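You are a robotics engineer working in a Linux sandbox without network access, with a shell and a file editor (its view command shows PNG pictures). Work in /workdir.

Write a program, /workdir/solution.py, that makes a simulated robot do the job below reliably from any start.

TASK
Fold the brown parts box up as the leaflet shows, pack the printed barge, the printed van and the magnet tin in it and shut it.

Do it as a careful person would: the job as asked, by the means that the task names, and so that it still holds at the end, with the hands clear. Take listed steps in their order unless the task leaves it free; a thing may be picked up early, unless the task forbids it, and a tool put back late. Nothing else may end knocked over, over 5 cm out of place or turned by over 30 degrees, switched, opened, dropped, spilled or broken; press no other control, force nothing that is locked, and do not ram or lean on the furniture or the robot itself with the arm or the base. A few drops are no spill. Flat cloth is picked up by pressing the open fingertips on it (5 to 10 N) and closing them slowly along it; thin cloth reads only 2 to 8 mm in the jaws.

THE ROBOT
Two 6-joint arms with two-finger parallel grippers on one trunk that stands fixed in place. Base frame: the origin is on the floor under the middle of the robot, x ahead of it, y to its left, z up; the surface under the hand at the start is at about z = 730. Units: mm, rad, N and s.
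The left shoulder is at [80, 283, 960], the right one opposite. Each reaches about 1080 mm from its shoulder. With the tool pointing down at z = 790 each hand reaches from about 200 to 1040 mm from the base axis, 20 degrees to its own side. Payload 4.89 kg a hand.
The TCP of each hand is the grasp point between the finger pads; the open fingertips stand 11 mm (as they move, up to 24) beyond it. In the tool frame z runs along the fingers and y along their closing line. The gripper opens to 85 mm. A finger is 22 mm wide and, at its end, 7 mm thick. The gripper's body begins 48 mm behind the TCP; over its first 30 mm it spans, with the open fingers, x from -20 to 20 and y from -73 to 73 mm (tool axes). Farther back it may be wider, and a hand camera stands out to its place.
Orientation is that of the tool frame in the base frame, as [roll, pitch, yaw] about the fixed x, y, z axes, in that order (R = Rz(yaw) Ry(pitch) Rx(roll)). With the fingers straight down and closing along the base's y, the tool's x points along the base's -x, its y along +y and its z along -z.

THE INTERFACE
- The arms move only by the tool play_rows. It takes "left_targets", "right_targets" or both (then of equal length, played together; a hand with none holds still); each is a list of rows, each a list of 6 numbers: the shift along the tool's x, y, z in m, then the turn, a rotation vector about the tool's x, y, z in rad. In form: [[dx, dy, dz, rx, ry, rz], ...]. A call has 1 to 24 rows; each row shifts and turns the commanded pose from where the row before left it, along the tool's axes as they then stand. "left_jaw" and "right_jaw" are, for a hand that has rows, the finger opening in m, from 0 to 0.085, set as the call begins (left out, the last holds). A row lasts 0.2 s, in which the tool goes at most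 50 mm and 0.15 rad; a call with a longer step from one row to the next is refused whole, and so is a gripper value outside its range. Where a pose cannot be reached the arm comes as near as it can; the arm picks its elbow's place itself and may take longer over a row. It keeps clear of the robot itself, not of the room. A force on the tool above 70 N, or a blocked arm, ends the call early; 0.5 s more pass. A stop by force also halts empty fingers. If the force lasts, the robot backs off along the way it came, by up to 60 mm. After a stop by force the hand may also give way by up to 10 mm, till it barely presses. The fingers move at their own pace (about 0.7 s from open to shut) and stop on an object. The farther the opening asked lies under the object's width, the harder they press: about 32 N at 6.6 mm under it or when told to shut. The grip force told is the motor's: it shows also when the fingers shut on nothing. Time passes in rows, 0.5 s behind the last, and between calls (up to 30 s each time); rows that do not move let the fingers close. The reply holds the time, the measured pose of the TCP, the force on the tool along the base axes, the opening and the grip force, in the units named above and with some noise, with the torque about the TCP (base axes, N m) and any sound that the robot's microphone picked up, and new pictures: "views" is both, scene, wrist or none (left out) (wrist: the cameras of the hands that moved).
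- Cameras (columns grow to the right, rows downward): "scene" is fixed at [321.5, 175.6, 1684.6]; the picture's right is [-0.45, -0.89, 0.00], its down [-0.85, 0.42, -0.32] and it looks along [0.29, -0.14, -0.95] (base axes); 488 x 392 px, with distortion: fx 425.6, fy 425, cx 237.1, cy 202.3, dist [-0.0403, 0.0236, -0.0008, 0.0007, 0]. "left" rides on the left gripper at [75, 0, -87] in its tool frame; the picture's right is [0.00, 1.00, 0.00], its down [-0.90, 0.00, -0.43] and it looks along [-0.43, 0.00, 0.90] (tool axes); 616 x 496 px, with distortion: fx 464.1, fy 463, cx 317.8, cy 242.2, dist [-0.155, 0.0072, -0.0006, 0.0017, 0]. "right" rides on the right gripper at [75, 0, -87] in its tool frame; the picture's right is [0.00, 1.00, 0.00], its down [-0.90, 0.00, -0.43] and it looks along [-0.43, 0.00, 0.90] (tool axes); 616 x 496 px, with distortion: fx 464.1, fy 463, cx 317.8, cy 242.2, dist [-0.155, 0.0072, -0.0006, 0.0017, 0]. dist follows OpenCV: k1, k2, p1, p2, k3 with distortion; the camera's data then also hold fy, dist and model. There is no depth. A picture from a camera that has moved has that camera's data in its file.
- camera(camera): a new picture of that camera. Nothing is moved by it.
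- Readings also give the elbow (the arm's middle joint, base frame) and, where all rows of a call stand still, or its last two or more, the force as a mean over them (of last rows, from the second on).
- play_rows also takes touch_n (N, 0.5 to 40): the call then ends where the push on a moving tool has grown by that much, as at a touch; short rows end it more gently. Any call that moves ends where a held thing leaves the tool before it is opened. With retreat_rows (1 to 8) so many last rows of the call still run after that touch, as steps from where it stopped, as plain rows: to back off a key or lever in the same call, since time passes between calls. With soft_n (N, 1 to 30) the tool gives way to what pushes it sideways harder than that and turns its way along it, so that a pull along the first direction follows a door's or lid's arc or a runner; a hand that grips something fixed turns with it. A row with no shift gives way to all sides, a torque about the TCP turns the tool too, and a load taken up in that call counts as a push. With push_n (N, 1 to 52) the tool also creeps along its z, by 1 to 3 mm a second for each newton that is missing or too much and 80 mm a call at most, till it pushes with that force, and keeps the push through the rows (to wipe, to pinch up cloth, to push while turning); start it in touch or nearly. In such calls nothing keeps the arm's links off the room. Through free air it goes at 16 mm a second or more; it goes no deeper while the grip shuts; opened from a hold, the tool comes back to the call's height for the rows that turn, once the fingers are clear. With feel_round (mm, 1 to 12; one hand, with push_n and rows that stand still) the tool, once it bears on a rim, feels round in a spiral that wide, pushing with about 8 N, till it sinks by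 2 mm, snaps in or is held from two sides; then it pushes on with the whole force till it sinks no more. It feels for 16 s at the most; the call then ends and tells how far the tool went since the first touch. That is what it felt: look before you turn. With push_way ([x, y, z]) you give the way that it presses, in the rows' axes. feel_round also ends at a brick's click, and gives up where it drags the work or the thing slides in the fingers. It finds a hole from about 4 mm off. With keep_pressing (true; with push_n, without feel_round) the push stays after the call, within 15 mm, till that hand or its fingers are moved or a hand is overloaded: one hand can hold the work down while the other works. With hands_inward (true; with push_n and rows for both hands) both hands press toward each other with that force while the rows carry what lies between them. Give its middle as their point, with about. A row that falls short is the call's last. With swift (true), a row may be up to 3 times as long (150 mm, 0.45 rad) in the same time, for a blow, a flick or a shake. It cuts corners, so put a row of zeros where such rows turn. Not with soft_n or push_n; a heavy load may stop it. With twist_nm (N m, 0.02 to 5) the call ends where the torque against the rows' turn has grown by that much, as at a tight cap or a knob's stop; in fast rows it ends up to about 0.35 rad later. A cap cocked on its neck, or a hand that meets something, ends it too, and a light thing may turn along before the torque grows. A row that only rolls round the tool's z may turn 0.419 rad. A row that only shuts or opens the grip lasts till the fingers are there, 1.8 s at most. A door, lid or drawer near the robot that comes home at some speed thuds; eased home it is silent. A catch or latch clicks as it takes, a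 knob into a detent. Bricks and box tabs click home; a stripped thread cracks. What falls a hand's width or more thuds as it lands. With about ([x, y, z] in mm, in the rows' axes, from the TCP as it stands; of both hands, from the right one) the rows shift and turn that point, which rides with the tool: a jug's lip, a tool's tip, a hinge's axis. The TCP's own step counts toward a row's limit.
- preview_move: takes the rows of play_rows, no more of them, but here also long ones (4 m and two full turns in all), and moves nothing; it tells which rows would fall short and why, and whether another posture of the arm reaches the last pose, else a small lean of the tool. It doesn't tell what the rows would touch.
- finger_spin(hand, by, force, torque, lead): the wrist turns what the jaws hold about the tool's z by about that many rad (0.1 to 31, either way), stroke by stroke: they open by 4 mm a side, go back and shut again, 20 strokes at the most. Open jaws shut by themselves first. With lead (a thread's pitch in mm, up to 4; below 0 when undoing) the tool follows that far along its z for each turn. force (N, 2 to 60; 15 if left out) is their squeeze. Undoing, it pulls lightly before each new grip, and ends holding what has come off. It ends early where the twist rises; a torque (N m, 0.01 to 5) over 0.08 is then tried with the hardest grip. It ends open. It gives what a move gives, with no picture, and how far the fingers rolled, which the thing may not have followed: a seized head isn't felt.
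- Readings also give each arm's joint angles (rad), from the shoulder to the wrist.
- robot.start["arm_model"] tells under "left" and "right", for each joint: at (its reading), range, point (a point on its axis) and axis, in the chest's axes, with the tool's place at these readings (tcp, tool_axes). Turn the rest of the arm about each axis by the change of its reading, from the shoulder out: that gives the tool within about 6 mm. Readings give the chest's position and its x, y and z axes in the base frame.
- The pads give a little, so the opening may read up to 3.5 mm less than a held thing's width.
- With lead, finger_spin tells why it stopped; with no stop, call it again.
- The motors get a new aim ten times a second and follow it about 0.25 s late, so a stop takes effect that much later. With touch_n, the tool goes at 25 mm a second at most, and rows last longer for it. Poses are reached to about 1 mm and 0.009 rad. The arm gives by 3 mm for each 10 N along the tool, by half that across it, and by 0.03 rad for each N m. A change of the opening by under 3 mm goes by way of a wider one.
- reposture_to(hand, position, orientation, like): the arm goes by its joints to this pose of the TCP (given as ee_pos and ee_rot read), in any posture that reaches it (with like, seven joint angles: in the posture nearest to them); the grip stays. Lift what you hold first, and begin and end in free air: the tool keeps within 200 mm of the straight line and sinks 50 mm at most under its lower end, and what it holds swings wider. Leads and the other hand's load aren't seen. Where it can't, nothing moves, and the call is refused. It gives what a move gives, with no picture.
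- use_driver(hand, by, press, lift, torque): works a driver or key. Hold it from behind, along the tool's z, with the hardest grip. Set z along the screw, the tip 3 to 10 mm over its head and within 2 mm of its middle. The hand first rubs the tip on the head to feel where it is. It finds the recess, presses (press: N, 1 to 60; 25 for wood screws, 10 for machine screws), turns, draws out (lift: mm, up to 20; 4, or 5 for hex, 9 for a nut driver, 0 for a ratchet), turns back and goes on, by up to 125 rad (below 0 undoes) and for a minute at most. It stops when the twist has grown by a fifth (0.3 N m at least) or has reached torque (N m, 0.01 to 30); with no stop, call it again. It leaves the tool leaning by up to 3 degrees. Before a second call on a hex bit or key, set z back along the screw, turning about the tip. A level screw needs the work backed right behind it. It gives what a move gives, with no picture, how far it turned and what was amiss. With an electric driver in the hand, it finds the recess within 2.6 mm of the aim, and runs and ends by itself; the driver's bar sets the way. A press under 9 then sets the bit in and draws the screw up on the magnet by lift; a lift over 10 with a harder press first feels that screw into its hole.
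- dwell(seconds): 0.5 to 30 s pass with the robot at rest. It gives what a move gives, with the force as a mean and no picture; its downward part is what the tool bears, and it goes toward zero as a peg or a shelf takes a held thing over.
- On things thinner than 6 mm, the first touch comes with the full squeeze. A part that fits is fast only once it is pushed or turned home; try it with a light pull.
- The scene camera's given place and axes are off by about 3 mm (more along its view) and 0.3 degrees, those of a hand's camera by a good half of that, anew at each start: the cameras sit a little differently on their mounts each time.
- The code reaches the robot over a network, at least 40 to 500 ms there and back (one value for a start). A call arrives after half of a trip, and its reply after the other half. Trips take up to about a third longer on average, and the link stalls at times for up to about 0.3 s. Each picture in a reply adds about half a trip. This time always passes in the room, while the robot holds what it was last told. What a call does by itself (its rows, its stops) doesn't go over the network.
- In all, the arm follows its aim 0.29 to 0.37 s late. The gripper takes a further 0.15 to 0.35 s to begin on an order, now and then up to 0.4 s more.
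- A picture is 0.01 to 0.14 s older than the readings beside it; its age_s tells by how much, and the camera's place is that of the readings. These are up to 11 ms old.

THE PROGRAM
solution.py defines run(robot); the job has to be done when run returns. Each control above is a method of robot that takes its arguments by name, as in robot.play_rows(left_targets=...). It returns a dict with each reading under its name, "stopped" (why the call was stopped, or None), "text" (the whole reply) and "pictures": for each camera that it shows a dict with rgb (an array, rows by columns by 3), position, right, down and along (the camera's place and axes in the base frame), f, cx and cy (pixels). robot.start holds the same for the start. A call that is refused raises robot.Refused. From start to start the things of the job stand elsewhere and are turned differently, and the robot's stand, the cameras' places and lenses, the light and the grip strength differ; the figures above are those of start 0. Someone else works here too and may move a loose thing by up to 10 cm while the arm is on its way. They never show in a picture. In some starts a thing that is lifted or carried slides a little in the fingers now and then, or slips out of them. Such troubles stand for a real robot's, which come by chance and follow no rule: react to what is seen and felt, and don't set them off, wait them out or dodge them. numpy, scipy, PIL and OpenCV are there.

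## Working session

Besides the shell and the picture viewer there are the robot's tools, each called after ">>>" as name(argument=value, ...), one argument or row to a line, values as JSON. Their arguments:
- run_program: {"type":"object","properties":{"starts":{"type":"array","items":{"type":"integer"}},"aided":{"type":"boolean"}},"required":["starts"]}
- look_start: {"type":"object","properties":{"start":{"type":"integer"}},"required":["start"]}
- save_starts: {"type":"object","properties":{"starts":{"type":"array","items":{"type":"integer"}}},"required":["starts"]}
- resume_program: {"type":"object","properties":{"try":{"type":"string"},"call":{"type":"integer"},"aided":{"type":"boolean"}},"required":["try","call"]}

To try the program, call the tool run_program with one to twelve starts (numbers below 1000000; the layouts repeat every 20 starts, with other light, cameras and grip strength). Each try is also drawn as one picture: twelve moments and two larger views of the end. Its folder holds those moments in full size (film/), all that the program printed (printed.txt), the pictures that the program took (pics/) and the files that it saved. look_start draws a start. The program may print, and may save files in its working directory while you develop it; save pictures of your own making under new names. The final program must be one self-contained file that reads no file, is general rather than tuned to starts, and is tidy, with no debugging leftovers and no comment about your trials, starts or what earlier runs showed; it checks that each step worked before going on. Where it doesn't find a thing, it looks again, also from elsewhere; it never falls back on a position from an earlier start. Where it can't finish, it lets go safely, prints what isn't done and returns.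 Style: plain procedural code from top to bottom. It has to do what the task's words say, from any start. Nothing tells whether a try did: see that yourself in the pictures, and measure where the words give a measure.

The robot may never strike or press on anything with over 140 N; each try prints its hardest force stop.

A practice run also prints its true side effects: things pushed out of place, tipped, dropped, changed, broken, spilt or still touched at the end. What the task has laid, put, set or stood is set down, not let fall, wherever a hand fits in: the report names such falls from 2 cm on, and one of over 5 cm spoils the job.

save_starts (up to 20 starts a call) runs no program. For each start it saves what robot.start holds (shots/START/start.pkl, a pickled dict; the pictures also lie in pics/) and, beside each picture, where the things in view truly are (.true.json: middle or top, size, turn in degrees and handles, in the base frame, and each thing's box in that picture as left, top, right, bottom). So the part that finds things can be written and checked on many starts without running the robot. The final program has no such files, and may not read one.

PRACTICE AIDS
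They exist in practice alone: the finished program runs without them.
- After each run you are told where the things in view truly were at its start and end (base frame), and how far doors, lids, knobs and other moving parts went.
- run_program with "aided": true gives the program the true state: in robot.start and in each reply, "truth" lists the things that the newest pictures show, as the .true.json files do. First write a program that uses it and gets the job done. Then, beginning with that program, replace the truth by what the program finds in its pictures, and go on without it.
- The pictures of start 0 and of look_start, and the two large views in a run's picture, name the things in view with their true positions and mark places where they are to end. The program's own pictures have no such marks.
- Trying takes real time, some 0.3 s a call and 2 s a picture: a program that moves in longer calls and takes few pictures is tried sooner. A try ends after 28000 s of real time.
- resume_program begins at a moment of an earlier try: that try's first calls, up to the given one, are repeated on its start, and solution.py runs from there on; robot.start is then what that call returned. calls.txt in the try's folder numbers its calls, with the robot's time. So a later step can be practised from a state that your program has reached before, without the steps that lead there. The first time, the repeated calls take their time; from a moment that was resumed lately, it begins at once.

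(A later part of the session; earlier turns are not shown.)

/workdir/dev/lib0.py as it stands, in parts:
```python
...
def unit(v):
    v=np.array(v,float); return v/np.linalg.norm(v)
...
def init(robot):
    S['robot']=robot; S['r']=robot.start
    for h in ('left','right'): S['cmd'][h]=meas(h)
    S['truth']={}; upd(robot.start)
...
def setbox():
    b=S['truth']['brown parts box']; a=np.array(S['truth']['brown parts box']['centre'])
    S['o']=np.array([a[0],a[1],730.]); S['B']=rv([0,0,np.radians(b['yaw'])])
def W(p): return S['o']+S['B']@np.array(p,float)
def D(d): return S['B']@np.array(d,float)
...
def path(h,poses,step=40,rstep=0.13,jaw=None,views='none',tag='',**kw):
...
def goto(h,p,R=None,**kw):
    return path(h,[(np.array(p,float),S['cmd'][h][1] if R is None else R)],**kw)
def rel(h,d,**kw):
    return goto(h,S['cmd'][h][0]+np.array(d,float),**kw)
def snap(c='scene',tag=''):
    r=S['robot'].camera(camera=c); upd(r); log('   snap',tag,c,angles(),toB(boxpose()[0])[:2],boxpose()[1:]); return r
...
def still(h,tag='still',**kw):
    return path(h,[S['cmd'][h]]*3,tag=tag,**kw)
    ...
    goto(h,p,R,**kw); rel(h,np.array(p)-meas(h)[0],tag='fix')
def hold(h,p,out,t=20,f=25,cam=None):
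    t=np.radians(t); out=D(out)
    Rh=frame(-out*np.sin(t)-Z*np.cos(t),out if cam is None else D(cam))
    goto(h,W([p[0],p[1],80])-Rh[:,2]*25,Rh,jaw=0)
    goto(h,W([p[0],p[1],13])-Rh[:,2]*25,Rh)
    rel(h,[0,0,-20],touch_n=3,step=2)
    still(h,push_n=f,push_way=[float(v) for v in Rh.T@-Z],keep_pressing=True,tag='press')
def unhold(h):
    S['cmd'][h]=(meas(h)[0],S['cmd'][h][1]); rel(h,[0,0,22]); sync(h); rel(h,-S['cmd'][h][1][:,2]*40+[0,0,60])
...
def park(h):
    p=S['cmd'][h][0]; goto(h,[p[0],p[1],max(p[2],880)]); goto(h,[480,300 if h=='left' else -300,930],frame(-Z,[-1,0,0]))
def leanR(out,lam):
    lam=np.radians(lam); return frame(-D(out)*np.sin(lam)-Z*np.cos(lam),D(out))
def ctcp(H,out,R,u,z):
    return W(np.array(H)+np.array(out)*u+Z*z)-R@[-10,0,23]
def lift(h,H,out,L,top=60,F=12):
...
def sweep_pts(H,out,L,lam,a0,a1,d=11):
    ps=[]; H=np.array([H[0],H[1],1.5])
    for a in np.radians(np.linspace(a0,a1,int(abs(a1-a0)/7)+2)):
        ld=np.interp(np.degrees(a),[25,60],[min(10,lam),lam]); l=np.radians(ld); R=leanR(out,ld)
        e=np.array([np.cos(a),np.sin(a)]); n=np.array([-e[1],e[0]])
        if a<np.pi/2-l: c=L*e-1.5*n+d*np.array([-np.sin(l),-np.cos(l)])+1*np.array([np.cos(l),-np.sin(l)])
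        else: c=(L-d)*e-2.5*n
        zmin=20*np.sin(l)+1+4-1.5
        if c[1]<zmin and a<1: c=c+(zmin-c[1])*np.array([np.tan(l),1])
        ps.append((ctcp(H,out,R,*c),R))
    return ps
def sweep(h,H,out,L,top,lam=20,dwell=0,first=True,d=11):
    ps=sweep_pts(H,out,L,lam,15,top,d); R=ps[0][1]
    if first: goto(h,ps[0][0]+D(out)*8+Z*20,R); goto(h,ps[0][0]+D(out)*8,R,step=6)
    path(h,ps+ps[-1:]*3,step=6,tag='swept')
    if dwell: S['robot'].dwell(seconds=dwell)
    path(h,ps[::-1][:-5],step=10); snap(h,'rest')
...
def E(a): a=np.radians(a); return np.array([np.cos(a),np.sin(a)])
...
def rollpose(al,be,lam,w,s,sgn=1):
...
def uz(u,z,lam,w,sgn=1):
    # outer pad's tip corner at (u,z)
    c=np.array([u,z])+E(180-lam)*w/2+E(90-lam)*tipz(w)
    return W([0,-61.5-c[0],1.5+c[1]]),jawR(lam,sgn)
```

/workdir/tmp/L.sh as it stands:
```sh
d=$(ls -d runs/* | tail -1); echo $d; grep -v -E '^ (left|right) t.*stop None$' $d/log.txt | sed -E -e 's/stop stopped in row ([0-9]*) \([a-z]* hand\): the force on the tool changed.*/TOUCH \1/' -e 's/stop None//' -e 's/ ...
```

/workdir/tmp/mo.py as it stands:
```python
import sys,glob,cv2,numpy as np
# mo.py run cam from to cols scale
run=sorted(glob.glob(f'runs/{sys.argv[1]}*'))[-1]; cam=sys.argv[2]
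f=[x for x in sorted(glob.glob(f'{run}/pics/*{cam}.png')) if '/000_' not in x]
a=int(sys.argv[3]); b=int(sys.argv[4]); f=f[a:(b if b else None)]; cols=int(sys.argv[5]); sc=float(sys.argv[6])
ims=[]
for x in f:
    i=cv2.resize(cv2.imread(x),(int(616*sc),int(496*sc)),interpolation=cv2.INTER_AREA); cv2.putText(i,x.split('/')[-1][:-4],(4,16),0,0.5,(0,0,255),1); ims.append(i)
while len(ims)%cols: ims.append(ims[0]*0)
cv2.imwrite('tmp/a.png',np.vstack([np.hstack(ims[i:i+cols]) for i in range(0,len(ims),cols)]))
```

View /workdir/tmp/a.png

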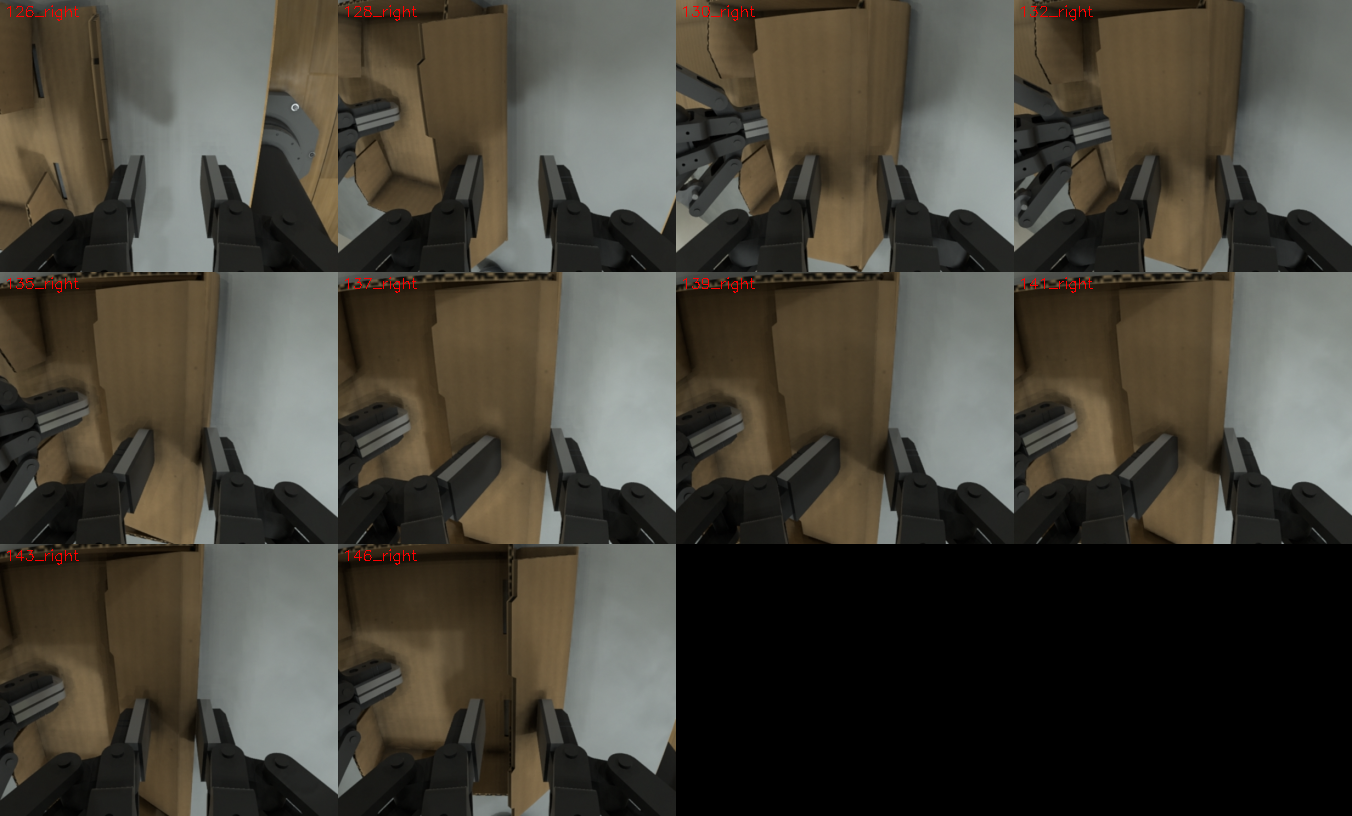

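```bash
cd /workdir; cat > dev/e5.py <<'E'
def run(robot):
    init(robot); setbox(); h='right'; w=38; sg=1
    rel(h,Z*60)
    p,R=rollpose(0,26,0,w,26,sg)
    goto(h,p+D([0,-10,50]),R,jaw=w); goto(h,p+D([0,-10,0]),R,step=6)
    for st in [[(0,26,0,26),(4,33,0,26),(10,42,0,26),(20,50,5,26),(30,57,10,28),(40,65,15,30),(50,75,15,32)],[(58,85,15,34),(65,95,15,35),(70,110,15,36)],[(74,125,10,36)],[(79,135,5,38)]]:
        ps=[rollpose(a,b,l,w,s,sg) for a,b,l,s in st]
        path(h,ps+ps[-1:]*2,step=6,tag=str(st[-1])); snap(h)
    for u,z,l,j in [(5.5,22,0,32),(3,18,0,24),(1.5,14,0,16),(1.5,14,0,0)]:
        path(h,[uz(u,z,l,max(j,10),sg)]*4,step=5,jaw=j,tag=str((u,z,l,j))); snap(h)
    still(h,jaw=30); snap(h)
    try: rel(h,Z*90)
    except RuntimeError: rel(h,Z*60)
    snap(h); snap()
E
cat dev/lib0.py dev/e5.py > solution.py
```

```text
(no output)
```

>>> resume_program(
  try="015_start1",
  call=92,
  aided=true,
)

```text
start 1: the program crashed; ended at 234 s after 22 calls; force stops 0; side effects: order box is still touched; order box inner is still touched; picture: runs/018_start1/film.png
truly, at the start (base frame, mm): brown parts box middle [558.0, -9.0, 731.0], turned -46.0 degrees; printed barge middle [360.0, 94.0, 739.0], turned 172.0 degrees; brown parts box inside top [559.0, -7.0, 733.0], turned -46.0 degrees; printed van middle [674.0, -198.0, 739.0], turned -97.0 degrees; magnet tin middle [844.0, -260.0, 738.0], turned -115.0 degrees; parts box leaflet middle [838.0, 245.0, 863.0], turned -44.0 degrees; brown parts box lid flap middle [729.0, 157.0, 731.0], turned to 0.0 degrees (shut 90.0, open 0.0); brown parts box left lid wing middle [613.0, 174.0, 731.0], turned to 0.0 degrees (shut 90.0, open 0.0); brown parts box lid middle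 [676.0, 105.0, 731.0], turned to -0.0 degrees (shut 90.0, open 0.0); brown parts box left back ear middle [546.0, 124.0, 731.0], turned to 0.0 degrees (shut 90.0, open 0.0); brown parts box right lid wing middle [742.0, 39.0, 731.0], turned to 0.0 degrees (shut 90.0, open 0.0); brown parts box back wall middle [619.0, 50.0, 731.0], turned to -0.0 degrees (shut 90.0, open 0.0); brown parts box right front ear middle [568.0, -144.0, 731.0], turned to -0.0 degrees (shut 90.0, open 0.0); brown parts box right back ear middle [690.0, -25.0, 731.0], turned to 0.0 degrees (shut 90.0, open 0.0); brown parts box left side middle [486.0, 66.0, 731.0], turned to 0.0 degrees (shut 90.0, open 0.0); brown parts box right side middle [630.0, -83.0, 731.0], turned to 0.0 degrees (shut 90.0, open 0.0)
truly, at the end (base frame, mm): brown parts box middle [563.0, -8.0, 731.0], turned -46.0 degrees; printed barge middle [360.0, 94.0, 739.0], turned 172.0 degrees; brown parts box inside top [564.0, -7.0, 733.0], turned -46.0 degrees; printed van middle [674.0, -198.0, 739.0], turned -97.0 degrees; magnet tin middle [844.0, -260.0, 738.0], turned -115.0 degrees; brown parts box wall top middle [519.0, -50.0, 778.0], turned to 73.8 degrees (shut 90.0, open 0.0); brown parts box inner wall middle [537.0, -33.0, 782.0], turned to 11.6 degrees (shut 90.0, open 0.0); brown parts box front wall middle [518.0, -52.0, 754.0], turned to 86.8 degrees (shut 90.0, open 0.0); brown parts box back wall middle [624.0, 50.0, 731.0], turned to 0.2 degrees (shut 90.0, open 0.0); brown parts box left front ear middle [484.0, -8.0, 756.0], turned to 92.4 degrees (shut 90.0, open 0.0); brown parts box right front ear middle [559.0, -87.0, 756.0], turned to 92.1 degrees (shut 90.0, open 0.0); brown parts box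 left back ear middle [564.0, 73.0, 755.0], turned to 92.4 degrees (shut 90.0, open 0.0); brown parts box right back ear middle [644.0, -10.0, 755.0], turned to 91.1 degrees (shut 90.0, open 0.0); brown parts box right side middle [620.0, -68.0, 754.0], turned to 86.3 degrees (shut 90.0, open 0.0); brown parts box left side middle [506.0, 52.0, 754.0], turned to 86.2 degrees (shut 90.0, open 0.0); brown parts box lid middle [681.0, 104.0, 732.0], turned to -0.2 degrees (shut 90.0, open 0.0)
truly, parts that move: brown parts box lid flap turns from 90 (shut) to 0 (open) degrees: 0 at the start, 0 to 0 on the way, 0 at the end; brown parts box left lid wing turns from 90 (shut) to 0 (open) degrees: 0 at the start, 0 to 0 on the way, 0 at the end; brown parts box lid turns from 90 (shut) to 0 (open) degrees: -0 at the start, -0.2 to -0 on the way, -0.2 at the end; brown parts box left back ear turns from 90 (shut) to 0 (open) degrees: 0 at the start, 0 to 92.4 on the way, 92.4 at the end; brown parts box right lid wing turns from 90 (shut) to 0 (open) degrees: 0 at the start, 0 to 0 on the way, 0 at the end; brown parts box back wall turns from 90 (shut) to 0 (open) degrees: -0 at the start, -0 to 0.2 on the way, 0.2 at the end; brown parts box right front ear turns from 90 (shut) to 0 (open) degrees: -0 at the start, -0 to 111.5 on the way, 92.1 at the end; brown parts box right back ear turns from 90 (shut) to 0 (open) degrees: 0 at the start, 0 to 91.2 on the way, 91.1 at the end
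Traceback (most recent call last):
  File "solution.py", line 171, in run
    still(h,jaw=30); snap(h)
    ~~~~~^^^^^^^^^^
  File "solution.py", line 72, in still
    return path(h,[S['cmd'][h]]*3,tag=tag,**kw)
  File "solution.py", line 53, in path
    if r['stopped'] and 'touch_n' not in kw: snap(h); raise RuntimeError(r['stopped'])
                                                      ^^^^^^^^^^^^^^^^^^^^^^^^^^^^^^^^
RuntimeError: stopped in row 3 (right hand): the held thing left the tool; the commanded pose is now the measured one
```

```bash
cd /workdir; sh tmp/L.sh 220 | tail -34 | sed -E 's/ (lbe|rbe)=[0-9]+//g; s/oF \[[^]]*\]//'
```

```text
runs/018_start1
(50, 75, 15, 32) [ 0.4 -104.2 87.1] F [-1.9 -2.3 0.2]  op 37.6 
(50, 75, 15, 32) [ 0.7 -104.1 87.3] F [-1.3 -0.2 -0.6]  op 37.6 
 snap right fw=61 iw=14 lfe=93 ls=78 rfe=90 rs=77 wt=38 [0. 0.] (-46.0, 0)
(70, 110, 15, 36) [ 0.1 -67.8 73.1] rerr 0.011 F [ 0.2 -1.3 8. ]  op 38.5 
 snap right fw=93 iw=16 lfe=106 ls=79 rfe=106 rs=79 wt=49 [0. 0.] (-46.0, 0)
(74, 125, 10, 36) [ 0.1 -60.9 69. ] rerr 0.016 F [-0. 1.3 14.4]  op 39.9 
 snap right fw=92 iw=19 lfe=111 ls=83 rfe=112 rs=83 wt=64 [0. 0.] (-46.0, 0)
(79, 135, 5, 38) [ -0.2 -55.7 59.7] rerr 0.010 F [1.4 1.7 6.3]  op 41.3 
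 snap right fw=83 iw=17 lfe=99 ls=92 rfe=93 rs=91 wt=92 [0. 0.] (-46.0, 0)
(5.5, 22, 0, 32) [ -0.1 -50.9 57.2] F [-1.2 -5.8 22.3]  op 40.4 
 snap right fw=83 iw=22 lfe=98 ls=92 rfe=92 rs=91 wt=90 [0. 0.] (-46.0, 0)
(3, 18, 0, 24) [ 0.1 -50.3 55.8] rerr 0.011 F [-1.3 -0.3 23.6]  op 41.6 
 snap right fw=83 iw=22 lfe=97 ls=92 rfe=91 rs=91 wt=90 [0. 0.] (-46.0, 0)
(1.5, 14, 0, 16) [ 0.1 -54.7 45.2] F [1.5 0.5 8.3]  op 42.4 
 snap right fw=82 iw=16 lfe=92 ls=90 rfe=89 rs=90 wt=92 [0. 0.] (-46.0, 0)
(1.5, 14, 0, 0) [ -0.4 -58.3 44.7] F [ 0.3 -0.7 8. ]  op 36.9 
 snap right fw=81 iw=12 lfe=91 ls=87 rfe=89 rs=87 wt=82 [0. 0.] (-46.0, 0)
still [ -0.3 -58.6 49.6] F [-0.3 -1.8 4.5]  op 36.7 stop stopped in row 3 (right hand): the held thing left the tool; the commanded pose is now the measured one
 snap right fw=87 iw=12 lfe=92 ls=86 rfe=92 rs=86 wt=74 [0. 0.] (-46.0, 0)
```

```bash
cd /workdir; python3 tmp/mo.py 018 right -9 0 3 0.7
```

```text
(no output)
```

View /workdir/tmp/a.png

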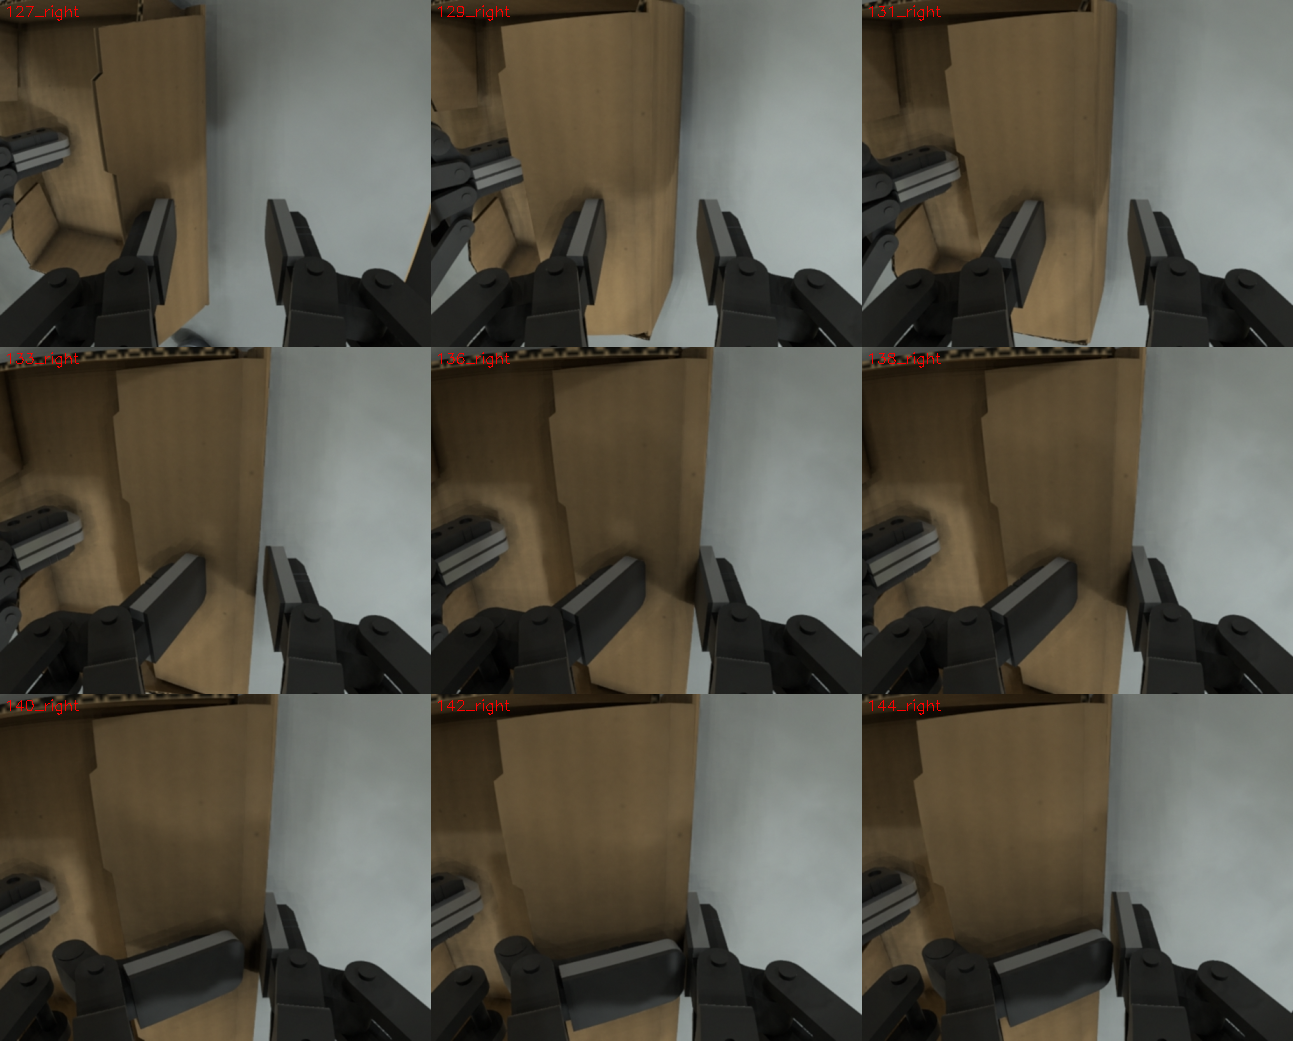

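```bash
cd /workdir
cat >> dev/lib0.py <<'E'
def cor(u,z,lam,side):
    # closed fingers, narrow side: inner (-1) or outer (+1) tip corner at (u,z) from the front crease
    R=leanR([0,-1,0],lam)
    return W([0,-61.5-u,1.5+z])-R@[10*side,0,23],R
def arcpt(al,wt,iw,s):
    T=45*E(al)+6.7*E(al+wt); return T+s*E(al+wt+iw)-2.5*E(al+wt+iw+90)
E
python3 - <<'E'
s=open('/workdir/dev/lib0.py').read()
s=s.replace("if r['stopped'] and 'touch_n' not in kw:","if r['stopped'] and 'touch_n' not in kw and 'left the tool' not in r['stopped']:")
open('/workdir/dev/lib0.py','w').write(s)
E
cat > dev/e6.py <<'E'
def run(robot):
    init(robot); setbox(); h='right'; sg=1
    p,R=cor(98,11,10,-1); goto(h,p+Z*20,R); goto(h,p,R,step=6)
    ps=[cor(u,z,10,-1) for u,z in [(90,11),(84,20),(75,33),(58,51),(38,64),(16,71),(-10,70),(-33,63)]]
    path(h,ps+ps[-1:]*2,step=8,tag='over'); snap(h)
    path(h,[cor(-42,57,10,1)]*3,step=8,tag='slid'); snap(h)
    for st in [[(92,70,18),(86,82,20)],[(82,90,25),(84,90,40)],[(86,90,55),(88,90,70)]]:
        ps=[cor(*arcpt(*c,34),5,1) for c in st]
        path(h,ps+ps[-1:]*2,step=5,tag=str(st[-1])); snap(h)
    robot.dwell(seconds=3)
    ps=[cor(*arcpt(*c,34),5,1) for c in [(86,90,55),(84,80,40),(80,60,35),(60,45,25),(40,35,15)]]
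    path(h,ps,step=10); rel(h,Z*30); snap(h,'rest')
    p,R=uz(40,22,45,75,sg); goto(h,p+D([0,-30,70]),R,jaw=75); goto(h,p+D([0,-5,0]),R,step=10)
    path(h,[uz(u,z,45,75,sg) for u,z in [(24,22),(12,28),(1,30),(1,30),(1,30)]],step=6,tag='wall'); snap(h)
    for u,z,l,j in [(1,30,38,54),(1,29,20,45),(1,25,5,37),(1,21,0,28),(1,18,0,20),(1,16,0,13),(1.5,16,0,0)]:
        path(h,[uz(u,z,l,max(j,10),sg)]*4,step=5,jaw=j,tag=str((u,z,l,j))); snap(h)
    still(h,jaw=30); snap(h)
    rel(h,Z*60)
    snap(h); snap()
E
cat dev/lib0.py dev/e6.py > solution.py
```

```text
(no output)
```

>>> resume_program(
  try="015_start1",
  call=92,
  aided=true,
)

```text
start 1: the program ran to its end; ended at 259 s after 40 calls; force stops 0; side effects: order box is still touched; picture: runs/019_start1/film.png
truly, at the start (base frame, mm): brown parts box middle [558.0, -9.0, 731.0], turned -46.0 degrees; printed barge middle [360.0, 94.0, 739.0], turned 172.0 degrees; brown parts box inside top [559.0, -7.0, 733.0], turned -46.0 degrees; printed van middle [674.0, -198.0, 739.0], turned -97.0 degrees; magnet tin middle [844.0, -260.0, 738.0], turned -115.0 degrees; parts box leaflet middle [838.0, 245.0, 863.0], turned -44.0 degrees; brown parts box lid flap middle [729.0, 157.0, 731.0], turned to 0.0 degrees (shut 90.0, open 0.0); brown parts box left lid wing middle [613.0, 174.0, 731.0], turned to 0.0 degrees (shut 90.0, open 0.0); brown parts box lid middle [676.0, 105.0, 731.0], turned to -0.0 degrees (shut 90.0, open 0.0); brown parts box left back ear middle [546.0, 124.0, 731.0], turned to 0.0 degrees (shut 90.0, open 0.0); brown parts box right lid wing middle [742.0, 39.0, 731.0], turned to 0.0 degrees (shut 90.0, open 0.0); brown parts box back wall middle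 [619.0, 50.0, 731.0], turned to -0.0 degrees (shut 90.0, open 0.0); brown parts box right front ear middle [568.0, -144.0, 731.0], turned to -0.0 degrees (shut 90.0, open 0.0); brown parts box right back ear middle [690.0, -25.0, 731.0], turned to 0.0 degrees (shut 90.0, open 0.0); brown parts box left side middle [486.0, 66.0, 731.0], turned to 0.0 degrees (shut 90.0, open 0.0); brown parts box right side middle [630.0, -83.0, 731.0], turned to 0.0 degrees (shut 90.0, open 0.0)
truly, at the end (base frame, mm): brown parts box middle [563.0, -8.0, 731.0], turned -46.0 degrees; printed barge middle [360.0, 94.0, 739.0], turned 172.0 degrees; brown parts box inside top [564.0, -7.0, 733.0], turned -46.0 degrees; printed van middle [674.0, -198.0, 739.0], turned -97.0 degrees; magnet tin middle [844.0, -260.0, 738.0], turned -115.0 degrees; brown parts box inner wall middle [513.0, -56.0, 786.0], turned to 42.0 degrees (shut 90.0, open 0.0); brown parts box back wall middle [624.0, 50.0, 731.0], turned to 0.2 degrees (shut 90.0, open 0.0); brown parts box left back ear middle [564.0, 73.0, 756.0], turned to 92.4 degrees (shut 90.0, open 0.0); brown parts box right back ear middle [645.0, -11.0, 756.0], turned to 91.1 degrees (shut 90.0, open 0.0); brown parts box wall top middle [499.0, -70.0, 770.0], turned to 52.8 degrees (shut 90.0, open 0.0); brown parts box front wall middle [508.0, -61.0, 749.0], turned to 51.8 degrees (shut 90.0, open 0.0); brown parts box right front ear middle [558.0, -89.0, 756.0], turned to 88.7 degrees (shut 90.0, open 0.0); brown parts box left side middle [506.0, 52.0, 754.0], turned to 86.0 degrees (shut 90.0, open 0.0); brown parts box right side middle [621.0, -69.0, 754.0], turned to 85.1 degrees (shut 90.0, open 0.0); brown parts box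 left front ear middle [483.0, -10.0, 756.0], turned to 88.7 degrees (shut 90.0, open 0.0); brown parts box lid middle [681.0, 104.0, 732.0], turned to -0.2 degrees (shut 90.0, open 0.0)
truly, parts that move: brown parts box lid flap turns from 90 (shut) to 0 (open) degrees: 0 at the start, 0 to 0 on the way, 0 at the end; brown parts box left lid wing turns from 90 (shut) to 0 (open) degrees: 0 at the start, 0 to 0 on the way, 0 at the end; brown parts box lid turns from 90 (shut) to 0 (open) degrees: -0 at the start, -0.2 to -0 on the way, -0.2 at the end; brown parts box left back ear turns from 90 (shut) to 0 (open) degrees: 0 at the start, 0 to 92.4 on the way, 92.4 at the end; brown parts box right lid wing turns from 90 (shut) to 0 (open) degrees: 0 at the start, 0 to 0 on the way, 0 at the end; brown parts box back wall turns from 90 (shut) to 0 (open) degrees: -0 at the start, -0 to 0.2 on the way, 0.2 at the end; brown parts box right front ear turns from 90 (shut) to 0 (open) degrees: -0 at the start, -0 to 111.6 on the way, 88.7 at the end; brown parts box right back ear turns from 90 (shut) to 0 (open) degrees: 0 at the start, 0 to 91.2 on the way, 91.1 at the end
```

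```bash
cd /workdir; sh tmp/L.sh 220 | tail -40 | sed -E 's/ (lbe|rbe)=[0-9]+//g; s/oF \[[^]]*\]//; s/\(-4[0-9].0, 0\)//'
```

```text
runs/019_start1
over [ 0.9 -41.9 86.5] F [-0.8 -1.6 2.8]  
over [ 0.9 -41.9 86.5] F [-1.3 0.7 2.1]  
 snap right fw=90 iw=16 lfe=102 ls=79 rfe=103 rs=78 wt=50 [0. 0.] 
slid [ 0. -13.6 83.7] F [ 1.9 -2.1 2.4]  
 snap right fw=93 iw=19 lfe=112 ls=81 rfe=112 rs=81 wt=57 [0. 0.] 
(86, 82, 20) [ -0.1 -14.5 72.2] F [0.7 1.9 5.4]  
 snap right fw=88 iw=29 lfe=106 ls=86 rfe=104 rs=86 wt=69 [0. 0.] 
(84, 90, 40) [ 0.3 -19.7 56.2] F [-2.1 1.4 5.4]  
 snap right fw=85 iw=39 lfe=93 ls=92 rfe=91 rs=91 wt=86 [0. 0.] 
(88, 90, 70) [ -0.2 -31.5 41.3] F [ 1.1 3.6 -0.3]  
 snap right fw=88 iw=66 lfe=90 ls=91 rfe=90 rs=91 wt=90 [0. 0.] 
 snap rest right fw=40 iw=35 lfe=88 ls=86 rfe=88 rs=85 wt=49 [0. 0.] 
wall [ 0.7 -46. 68.1] rerr 0.010 F [-0.6 -2.3 -1. ]  op 75.4 
 snap right fw=89 iw=35 lfe=90 ls=86 rfe=91 rs=85 wt=49 [0. 0.] 
(1, 30, 38, 54) [ -0.4 -54. 64.8] F [-0. -1.8 -0.1]  op 54.0 
 snap right fw=89 iw=35 lfe=93 ls=86 rfe=91 rs=85 wt=49 [0. 0.] 
(1, 29, 20, 45) [ -0. -48.2 58.7] F [-0.1 -2.4 -0.1]  op 45.8 
 snap right fw=90 iw=39 lfe=94 ls=86 rfe=94 rs=85 wt=58 [0. 0.] 
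(1, 25, 5, 37) [ -0.2 -46.4 54.2] F [ 1.3 -2.5 1. ]  op 37.6 stop stopped in row 5 (right hand): the held thing left the tool; the commanded pose is now the measured one
 snap right fw=90 iw=53 lfe=94 ls=86 rfe=94 rs=86 wt=66 [0. 0.] 
(1, 21, 0, 28) [ 0.1 -48.4 48.7] F [-1. -3.9 5.4]  op 28.8 
 snap right fw=91 iw=58 lfe=93 ls=88 rfe=93 rs=88 wt=80 [0. 0.] 
(1, 18, 0, 20) [ 0.1 -52. 46.3] F [ 1.3 -3.7 4.9]  op 21.5 
 snap right fw=91 iw=62 lfe=92 ls=89 rfe=92 rs=89 wt=90 [0. 0.] 
(1, 16, 0, 13) [ 0.4 -54.9 44.4] F [-1.4 -0.6 4.8]  op 18.7 
 snap right fw=89 iw=69 lfe=90 ls=89 rfe=90 rs=89 wt=92 [0. 0.] 
(1.5, 16, 0, 0) [ 0.3 -55.7 44.7] rerr 0.021 F [-1.4 4.1 3. ]  op 17.2 
 snap right fw=88 iw=76 lfe=90 ls=89 rfe=90 rs=89 wt=87 [0. 0.] 
still [ 0.5 -55.2 45.8] rerr 0.023 F [0. 1.2 2.6]  op 31.5 
 snap right fw=88 iw=64 lfe=89 ls=89 rfe=89 rs=89 wt=83 [0. 0.] 
 snap right fw=52 iw=42 lfe=89 ls=86 rfe=89 rs=85 wt=53 [0. 0.] 
 snap scene fw=52 iw=42 lfe=89 ls=86 rfe=89 rs=85 wt=53 [0. 0.] 
```

```bash
cd /workdir; tail -22 runs/019_start1/calls.txt | tr '\n' ';'; cat > dev/e7.py <<'E'
def run(robot):
    init(robot); setbox(); h='right'; sg=1
    for u,z,l,j in [(1,12,0,27),(1,5,0,27),(1.5,4,0,0),(1.5,4,0,0),(1.5,4,6,0),(1.5,4,12,0),(1.5,4,0,0),(1.5,2,-4,0)]:
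        path(h,[uz(u,z,l,max(j,14),sg)]*4,step=5,jaw=j,tag=str((u,z,l,j))); snap(h)
    still(h,jaw=30); snap(h)
    rel(h,Z*60)
    snap(h); snap()
E
cat dev/lib0.py dev/e7.py > solution.py
```

```text
111 233.4 s play_rows;112 236.7 s play_rows;113 237.0 s camera;114 239.0 s play_rows;115 239.3 s camera;116 241.6 s play_rows;117 242.0 s camera;118 243.9 s play_rows;119 244.2 s camera;120 246.3 s play_rows;121 246.6 s camera;122 249.1 s play_rows;123 249.4 s camera;124 251.2 s play_rows;125 251.5 s camera;126 253.4 s play_rows;127 253.7 s camera;128 256.1 s play_rows;129 256.4 s camera;130 257.9 s play_rows;131 258.2 s camera;132 258.6 s camera;
```

```bash
cd /workdir; sed -i 's/for u,z,l,j in .*/for u,z,l,j in [(1,16,0,24),(1,8,0,24),(1.5,7,0,0),(1.5,7,0,0),(1.5,7,6,0),(1.5,7,12,0),(1.5,7,0,0),(1.5,6,-4,0)]:/' dev/e7.py; cat dev/lib0.py dev/e7.py > solution.py
```

```text
(no output)
```

>>> resume_program(
  try="019_start1",
  call=121,
  aided=true,
)

```text
start 1: the program ran to its end; ended at 272 s after 21 calls; force stops 0; side effects: order box is still touched; picture: runs/020_start1/film.png
truly, at the start (base frame, mm): brown parts box middle [558.0, -9.0, 731.0], turned -46.0 degrees; printed barge middle [360.0, 94.0, 739.0], turned 172.0 degrees; brown parts box inside top [559.0, -7.0, 733.0], turned -46.0 degrees; printed van middle [674.0, -198.0, 739.0], turned -97.0 degrees; magnet tin middle [844.0, -260.0, 738.0], turned -115.0 degrees; parts box leaflet middle [838.0, 245.0, 863.0], turned -44.0 degrees; brown parts box lid flap middle [729.0, 157.0, 731.0], turned to 0.0 degrees (shut 90.0, open 0.0); brown parts box left lid wing middle [613.0, 174.0, 731.0], turned to 0.0 degrees (shut 90.0, open 0.0); brown parts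 box lid middle [676.0, 105.0, 731.0], turned to -0.0 degrees (shut 90.0, open 0.0); brown parts box left back ear middle [546.0, 124.0, 731.0], turned to 0.0 degrees (shut 90.0, open 0.0); brown parts box right lid wing middle [742.0, 39.0, 731.0], turned to 0.0 degrees (shut 90.0, open 0.0); brown parts box back wall middle [619.0, 50.0, 731.0], turned to -0.0 degrees (shut 90.0, open 0.0); brown parts box right front ear middle [568.0, -144.0, 731.0], turned to -0.0 degrees (shut 90.0, open 0.0); brown parts box right back ear middle [690.0, -25.0, 731.0], turned to 0.0 degrees (shut 90.0, open 0.0); brown parts box left side middle [486.0, 66.0, 731.0], turned to 0.0 degrees (shut 90.0, open 0.0); brown parts box right side middle [630.0, -83.0, 731.0], turned to 0.0 degrees (shut 90.0, open 0.0)
truly, at the end (base frame, mm): brown parts box middle [563.0, -8.0, 731.0], turned -46.0 degrees; printed barge middle [360.0, 94.0, 739.0], turned 172.0 degrees; brown parts box inside top [565.0, -7.0, 733.0], turned -46.0 degrees; printed van middle [674.0, -198.0, 739.0], turned -97.0 degrees; magnet tin middle [844.0, -260.0, 738.0], turned -115.0 degrees; brown parts box wall top middle [521.0, -48.0, 777.0], turned to 80.2 degrees (shut 90.0, open 0.0); brown parts box back wall middle [624.0, 50.0, 732.0], turned to 0.3 degrees (shut 90.0, open 0.0); brown parts box left back ear middle [566.0, 72.0, 754.0], turned to 92.4 degrees (shut 90.0, open 0.0); brown parts box right back ear middle [644.0, -9.0, 754.0], turned to 91.1 degrees (shut 90.0, open 0.0); brown parts box inner wall middle [524.0, -46.0, 755.0], turned to 98.8 degrees (shut 90.0, open 0.0); brown parts box front wall middle [519.0, -51.0, 754.0], turned to 89.4 degrees (shut 90.0, open 0.0); brown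 parts box right front ear middle [558.0, -87.0, 755.0], turned to 89.6 degrees (shut 90.0, open 0.0); brown parts box left front ear middle [484.0, -10.0, 755.0], turned to 89.6 degrees (shut 90.0, open 0.0); brown parts box right side middle [620.0, -68.0, 754.0], turned to 88.8 degrees (shut 90.0, open 0.0); brown parts box left side middle [507.0, 51.0, 754.0], turned to 88.8 degrees (shut 90.0, open 0.0); brown parts box lid middle [682.0, 104.0, 732.0], turned to -0.2 degrees (shut 90.0, open 0.0)
truly, parts that move: brown parts box lid flap turns from 90 (shut) to 0 (open) degrees: 0 at the start, 0 to 0 on the way, 0 at the end; brown parts box left lid wing turns from 90 (shut) to 0 (open) degrees: 0 at the start, 0 to 0 on the way, 0 at the end; brown parts box lid turns from 90 (shut) to 0 (open) degrees: -0 at the start, -0.2 to -0 on the way, -0.2 at the end; brown parts box left back ear turns from 90 (shut) to 0 (open) degrees: 0 at the start, 0 to 92.4 on the way, 92.4 at the end; brown parts box right lid wing turns from 90 (shut) to 0 (open) degrees: 0 at the start, 0 to 0 on the way, 0 at the end; brown parts box back wall turns from 90 (shut) to 0 (open) degrees: -0 at the start, -0 to 0.3 on the way, 0.3 at the end; brown parts box right front ear turns from 90 (shut) to 0 (open) degrees: -0 at the start, -0 to 111.6 on the way, 89.6 at the end; brown parts box right back ear turns from 90 (shut) to 0 (open) degrees: 0 at the start, 0 to 91.2 on the way, 91.1 at the end
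```

```bash
cd /workdir; sh tmp/L.sh 220 | tail -40 | sed -E 's/ (lbe|rbe)=[0-9]+//g; s/oF \[[^]]*\]//; s/\(-4[0-9].0, 0\)//'
```

```text
runs/020_start1
(1, 16, 0, 24) [ 0. -50.4 42.3] F [ 1.7 -2.7 5.4]  op 25.2 
 snap right fw=91 iw=61 lfe=92 ls=89 rfe=92 rs=89 wt=89 [0. 0.] 
(1, 8, 0, 24) [ 0.5 -50.8 33. ] F [ 1.3 0. -0.3]  op 24.8 stop stopped in row 4 (right hand): the held thing left the tool; the commanded pose is now the measured one
 snap right fw=89 iw=61 lfe=90 ls=90 rfe=90 rs=90 wt=96 [0. 0.] 
(1.5, 7, 0, 0) [ 0.4 -58.3 34.8] rerr 0.013 F [-0.1 -5.9 4.5]  op 9.1 
 snap right fw=90 iw=109 lfe=90 ls=88 rfe=90 rs=88 wt=71 [0. 0.] 
(1.5, 7, 0, 0) [ 0.4 -58.3 34.8] rerr 0.014 F [ 0.8 -5.5 3.4]  op 9.1 
 snap right fw=90 iw=109 lfe=90 ls=88 rfe=90 rs=88 wt=72 [0. 0.] 
(1.5, 7, 6, 0) [ 0.1 -59.3 34.9] rerr 0.041 F [2.2 0.8 3.3]  op 11.2 
 snap right fw=90 iw=108 lfe=90 ls=88 rfe=90 rs=88 wt=71 [0. 0.] 
(1.5, 7, 12, 0) [ 0.1 -60. 34.4] rerr 0.029 F [ 2.8 7.5 -1.2]  op 15.4 
 snap right fw=90 iw=108 lfe=90 ls=88 rfe=90 rs=88 wt=70 [0. 0.] 
(1.5, 7, 0, 0) [ 0.2 -58.3 33.9] rerr 0.014 F [ 0.9 -5.9 1.4]  op 9.1 heard: click, click
 snap right fw=90 iw=100 lfe=90 ls=89 rfe=90 rs=89 wt=80 [0. 0.] 
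(1.5, 6, -4, 0) [ 0.3 -57.4 33.4] rerr 0.016 F [ -0.4 -11.3 4.7]  op 11.0 
 snap right fw=91 iw=100 lfe=90 ls=89 rfe=90 rs=89 wt=80 [0. 0.] 
still [ 0.1 -57.4 33.5] rerr 0.013 F [-0.5 0.1 -0.3]  op 30.0 
 snap right fw=89 iw=99 lfe=90 ls=89 rfe=90 rs=89 wt=80 [0. 0.] 
 snap right fw=89 iw=99 lfe=90 ls=89 rfe=90 rs=89 wt=80 [0. 0.] 
 snap scene fw=89 iw=99 lfe=90 ls=89 rfe=90 rs=89 wt=80 [0. 0.] 
```

```bash
cd /workdir
python3 - <<'E'
s=open('/workdir/dev/lib0.py').read()
s=s.replace("l=np.radians(ld); R=leanR(out,ld)","ld=max(0,min(ld,174-np.degrees(a))); l=np.radians(ld); R=leanR(out,ld)")
open('/workdir/dev/lib0.py','w').write(s)
E
cat > dev/e8.py <<'E'
def run(robot):
    init(robot); setbox()
    unhold('left'); park('left')
    h='right'
    goto(h,*uz(10,20,0,30),jaw=30); still(h,jaw=0); rel(h,D([0,-95,1]),step=15); still(h,jaw=30); rel(h,Z*60); snap(); setbox()
    hold(h,[12,155],unit([1,-1,0]),t=30)
    h='left'
    lift(h,[0,219.6],[0,1,0],37.4)
    sweep(h,[0,219.6],[0,1,0],37.4,176,dwell=5,d=9); rel(h,Z*70); snap(h); setbox()
    lift(h,[-77,176],[-1,0,0],37.5)
    sweep(h,[-77,176],[-1,0,0],37.5,170,dwell=2,d=9); rel(h,Z*70)
    unhold('right'); park('right'); snap(); setbox()
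    hold(h,[-12,165],[-1,0,0],t=30)
    h='right'
    lift(h,[77,176],[1,0,0],37.5)
    sweep(h,[77,176],[1,0,0],37.5,170,dwell=2,d=9); rel(h,Z*70)
    unhold('left'); park('left'); snap()
E
cat dev/lib0.py dev/e8.py > solution.py; tail -1 runs/020_start1/calls.txt
```

```text
142 271.4 s camera
```

>>> resume_program(
  try="020_start1",
  call=142,
  aided=true,
)

```text
start 1: the program ran to its end; ended at 443 s after 81 calls; force stops 0; side effects: none; picture: runs/021_start1/film.png
truly, at the start (base frame, mm): brown parts box middle [558.0, -9.0, 731.0], turned -46.0 degrees; printed barge middle [360.0, 94.0, 739.0], turned 172.0 degrees; brown parts box inside top [559.0, -7.0, 733.0], turned -46.0 degrees; printed van middle [674.0, -198.0, 739.0], turned -97.0 degrees; magnet tin middle [844.0, -260.0, 738.0], turned -115.0 degrees; parts box leaflet middle [838.0, 245.0, 863.0], turned -44.0 degrees; brown parts box lid flap middle [729.0, 157.0, 731.0], turned to 0.0 degrees (shut 90.0, open 0.0); brown parts box left lid wing middle [613.0, 174.0, 731.0], turned to 0.0 degrees (shut 90.0, open 0.0); brown parts box lid middle [676.0, 105.0, 731.0], turned to -0.0 degrees (shut 90.0, open 0.0); brown parts box left back ear middle [546.0, 124.0, 731.0], turned to 0.0 degrees (shut 90.0, open 0.0); brown parts box right lid wing middle [742.0, 39.0, 731.0], turned to 0.0 degrees (shut 90.0, open 0.0); brown parts box back wall middle [619.0, 50.0, 731.0], turned to -0.0 degrees (shut 90.0, open 0.0); brown parts box right front ear middle [568.0, -144.0, 731.0], turned to -0.0 degrees (shut 90.0, open 0.0); brown parts box right back ear middle [690.0, -25.0, 731.0], turned to 0.0 degrees (shut 90.0, open 0.0); brown parts box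 left side middle [486.0, 66.0, 731.0], turned to 0.0 degrees (shut 90.0, open 0.0); brown parts box right side middle [630.0, -83.0, 731.0], turned to 0.0 degrees (shut 90.0, open 0.0)
truly, at the end (base frame, mm): brown parts box middle [498.0, -72.0, 732.0], turned -46.0 degrees; printed barge middle [360.0, 94.0, 739.0], turned 172.0 degrees; brown parts box inside top [499.0, -71.0, 733.0], turned -46.0 degrees; magnet tin middle [844.0, -260.0, 738.0], turned -115.0 degrees; brown parts box right lid wing middle [669.0, -12.0, 748.0], turned to 97.4 degrees (shut 90.0, open 0.0); brown parts box lid flap middle [654.0, 77.0, 749.0], turned to 102.1 degrees (shut 90.0, open 0.0); brown parts box right back ear middle [578.0, -73.0, 755.0], turned to 91.0 degrees (shut 90.0, open 0.0); brown parts box lid middle [616.0, 40.0, 731.0], turned to 0.1 degrees (shut 90.0, open 0.0); brown parts box back wall middle [559.0, -14.0, 732.0], turned to -0.1 degrees (shut 90.0, open 0.0); brown parts box right side middle [554.0, -132.0, 754.0], turned to 88.7 degrees (shut 90.0, open 0.0); brown parts box left lid wing middle [566.0, 97.0, 748.0], turned to 95.6 degrees (shut 90.0, open 0.0); brown parts box left back ear middle [500.0, 8.0, 755.0], turned to 92.2 degrees (shut 90.0, open 0.0); brown parts box wall top middle [455.0, -113.0, 777.0], turned to 80.2 degrees (shut 90.0, open 0.0); brown parts box inner wall middle [458.0, -110.0, 755.0], turned to 98.7 degrees (shut 90.0, open 0.0); brown parts box front wall middle [453.0, -115.0, 754.0], turned to 89.4 degrees (shut 90.0, open 0.0); brown parts box left side middle [441.0, -13.0, 754.0], turned to 88.7 degrees (shut 90.0, open 0.0)
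truly, parts that move: brown parts box lid flap turns from 90 (shut) to 0 (open) degrees: 0 at the start, 0 to 172 on the way, 102.1 at the end; brown parts box left lid wing turns from 90 (shut) to 0 (open) degrees: 0 at the start, 0 to 165.8 on the way, 95.6 at the end; brown parts box lid turns from 90 (shut) to 0 (open) degrees: -0 at the start, -0.2 to 0.3 on the way, 0.1 at the end; brown parts box left back ear turns from 90 (shut) to 0 (open) degrees: 0 at the start, 0 to 92.4 on the way, 92.2 at the end; brown parts box right lid wing turns from 90 (shut) to 0 (open) degrees: 0 at the start, 0 to 168.2 on the way, 97.4 at the end; brown parts box back wall turns from 90 (shut) to 0 (open) degrees: -0 at the start, -0.1 to 0.3 on the way, -0.1 at the end; brown parts box right front ear turns from 90 (shut) to 0 (open) degrees: -0 at the start, -0 to 93.2 on the way, 89.6 at the end; brown parts box right back ear turns from 90 (shut) to 0 (open) degrees: 0 at the start, 0 to 91.1 on the way, 91 at the end
```

```bash
cd /workdir; sh tmp/L.sh 220 | tail -40 | sed -E 's/ (lbe|rbe|lfe|rfe|ls|rs)=[0-9]+//g; s/oF \[[^]]*\]//; s/\(-4[0-9].0, 0\)//'
```

```text
runs/021_start1
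still [ 0.9 -57.3 45.4] F [-0.2 0.2 0.7]  op 9.8 
still [ -0.1 -150.9 46.2] F [-0.2 -0.2 -0.6]  op 30.5 
 snap scene fw=89 iw=99 wt=80 [ -0.5 -92.7] 
 [ 21.3 146.5 29.1] F [-0.5 -0.2 0.3]  TOUCH 5
press [ 21.4 146.1 28.4] F [-2.2 -5.8 24.1]  
 [ 0.3 273.3 24.1] F [-0.4 -0. 0. ]  TOUCH 10
edge [ -0.7 267.3 23.9] F [0.6 4.5 3.5]  
edge [ -0.7 267. 24.2] rerr 0.019 F [-0.4 12.9 -0.2]  
lifted [ -0.8 250.7 55.6] rerr 0.015 F [-3. 9.1 7.5]  
 snap rest left iw=99 lf=27 [0. 0.] 
swept [ -0.2 209.1 33.3] rerr 0.010 F [-0.8 0.6 2.3]  
swept [ 0.3 202.8 30.5] F [-1.1 1.2 5.1]  
 snap rest left iw=99 lf=102 [0. 0.] 
 snap left iw=99 lf=102 [0. 0.] 
 [-131. 176.6 24.2] F [0.3 0.8 0.3]  TOUCH 12
edge [-123.8 177.5 23.7] rerr 0.012 F [-6.7 1.4 5.5]  
edge [-123.4 177.5 23.8] rerr 0.017 F [-10. 0.6 4.7]  
edge [-122.8 177.8 24. ] rerr 0.018 F [-12.3 0.5 6.1]  
lifted [-106.5 177.9 54.8] rerr 0.015 F [-11.8 1.1 11.2]  
 snap rest left iw=99 llw=26 lf=102 wt=80 [2.1 0.7] 
swept [-65.7 177.1 33.2] rerr 0.011 F [-1.7 1. 3.3]  
swept [-62. 177.1 32.5] F [-0.7 0.3 3. ]  
 snap rest left iw=99 llw=96 lf=102 wt=80 [1.4 1.4] 
 snap scene llw=96 lf=102 wt=80 [2.1 0.7] 
 [-26.3 166.7 29. ] rerr 0.010 F [1.2 0.5 0.6]  TOUCH 4
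press [-26.6 166.8 28.3] F [-4.5 -2.7 24. ]  
 [128.6 173.9 24. ] F [ 0. -0.6 -0.1]  TOUCH 13
edge [124.9 175.7 24. ] rerr 0.012 F [ 4.8 -0.7 3.4]  
edge [124.8 175.9 24. ] rerr 0.012 F [10.8 -0.2 2.1]  
lifted [105.6 176.3 54.6] F [4.9 0.3 2.9]  
 snap rest right fw=89 llw=96 lf=102 rlw=30 wt=80 [-0.7 0.7] 
swept [ 64.8 175.9 33.2] F [1.1 0.4 3.4]  
swept [ 61.6 175.7 31.9] F [-0.6 -0.1 2.8]  
 snap rest right fw=89 llw=96 lf=102 rlw=97 wt=80 [-0.7 0.7] 
 snap scene fw=89 llw=96 lf=102 rlw=97 wt=80 [-0.7 0.7] 
```

```bash
cd /workdir
python3 - <<'E'
s=open('/workdir/dev/lib0.py').read()
s=s.replace("def hold(h,p,out,t=20,f=25,cam=None):","def hold(h,p,out,t=20,f=25,cam=None,z=0):").replace("W([p[0],p[1],80])","W([p[0],p[1],80+z])").replace("W([p[0],p[1],13])","W([p[0],p[1],13+z])")
s+='''
def lidpose(al,be,d=15):
    ph=al+be; lam=max(0,min(np.interp(ph,[25,60],[10,20]),172-ph)); l=np.radians(lam)
    T=45*E(al); e=E(ph); n=E(ph+90); R=leanR([0,1,0],lam)
    if ph<90-lam: c=T+114.6*e-1.5*n+d*np.array([-np.sin(l),-np.cos(l)])+np.array([np.cos(l),-np.sin(l)])
    else: c=T+(114.6-d)*e-2.5*n
    return ctcp([0,61.5,1.5],[0,1,0],R,*c),R
'''
open('/workdir/dev/lib0.py','w').write(s)
E
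cat > dev/e9.py <<'E'
def run(robot):
    init(robot); setbox()
    hold('right',[0,-59],[0,-1,0],t=35,z=46); snap('right')
    h='left'
    lift(h,[0,106.5],[0,1,0],114.6,F=7)
    p,R=lidpose(0,20); goto(h,p+D([0,10,20]),R); goto(h,p+D([0,10,0]),step=8)
    for st in [[(0,20),(5,28),(15,34),(30,40),(45,45),(60,50),(75,55),(88,58)]]:
        ps=[lidpose(*c) for c in st]; path(h,ps+ps[-1:]*2,step=15,tag=str(st[-1])); snap(h)
    path(h,ps[::-1][:6],step=20); snap('right','rest')
    path(h,ps[2:],step=20)
    for st in [[(86,68),(85,76)],[(85,85)],[(86,94)],[(91,90)],[(92,91)]]:
        ps=[lidpose(*c) for c in st]; path(h,ps+ps[-1:]*2,step=6,tag=str(st[-1])); snap(h)
    robot.dwell(seconds=3)
    rel(h,Z*5,step=2); snap(h); rel(h,Z*15,step=4); snap(h);  rel(h,Z*60,step=10); snap(h)
    unhold('right'); park('right'); park('left'); snap()
E
cat dev/lib0.py dev/e9.py > solution.py; tail -1 runs/021_start1/calls.txt
```

```text
223 442.8 s camera
```

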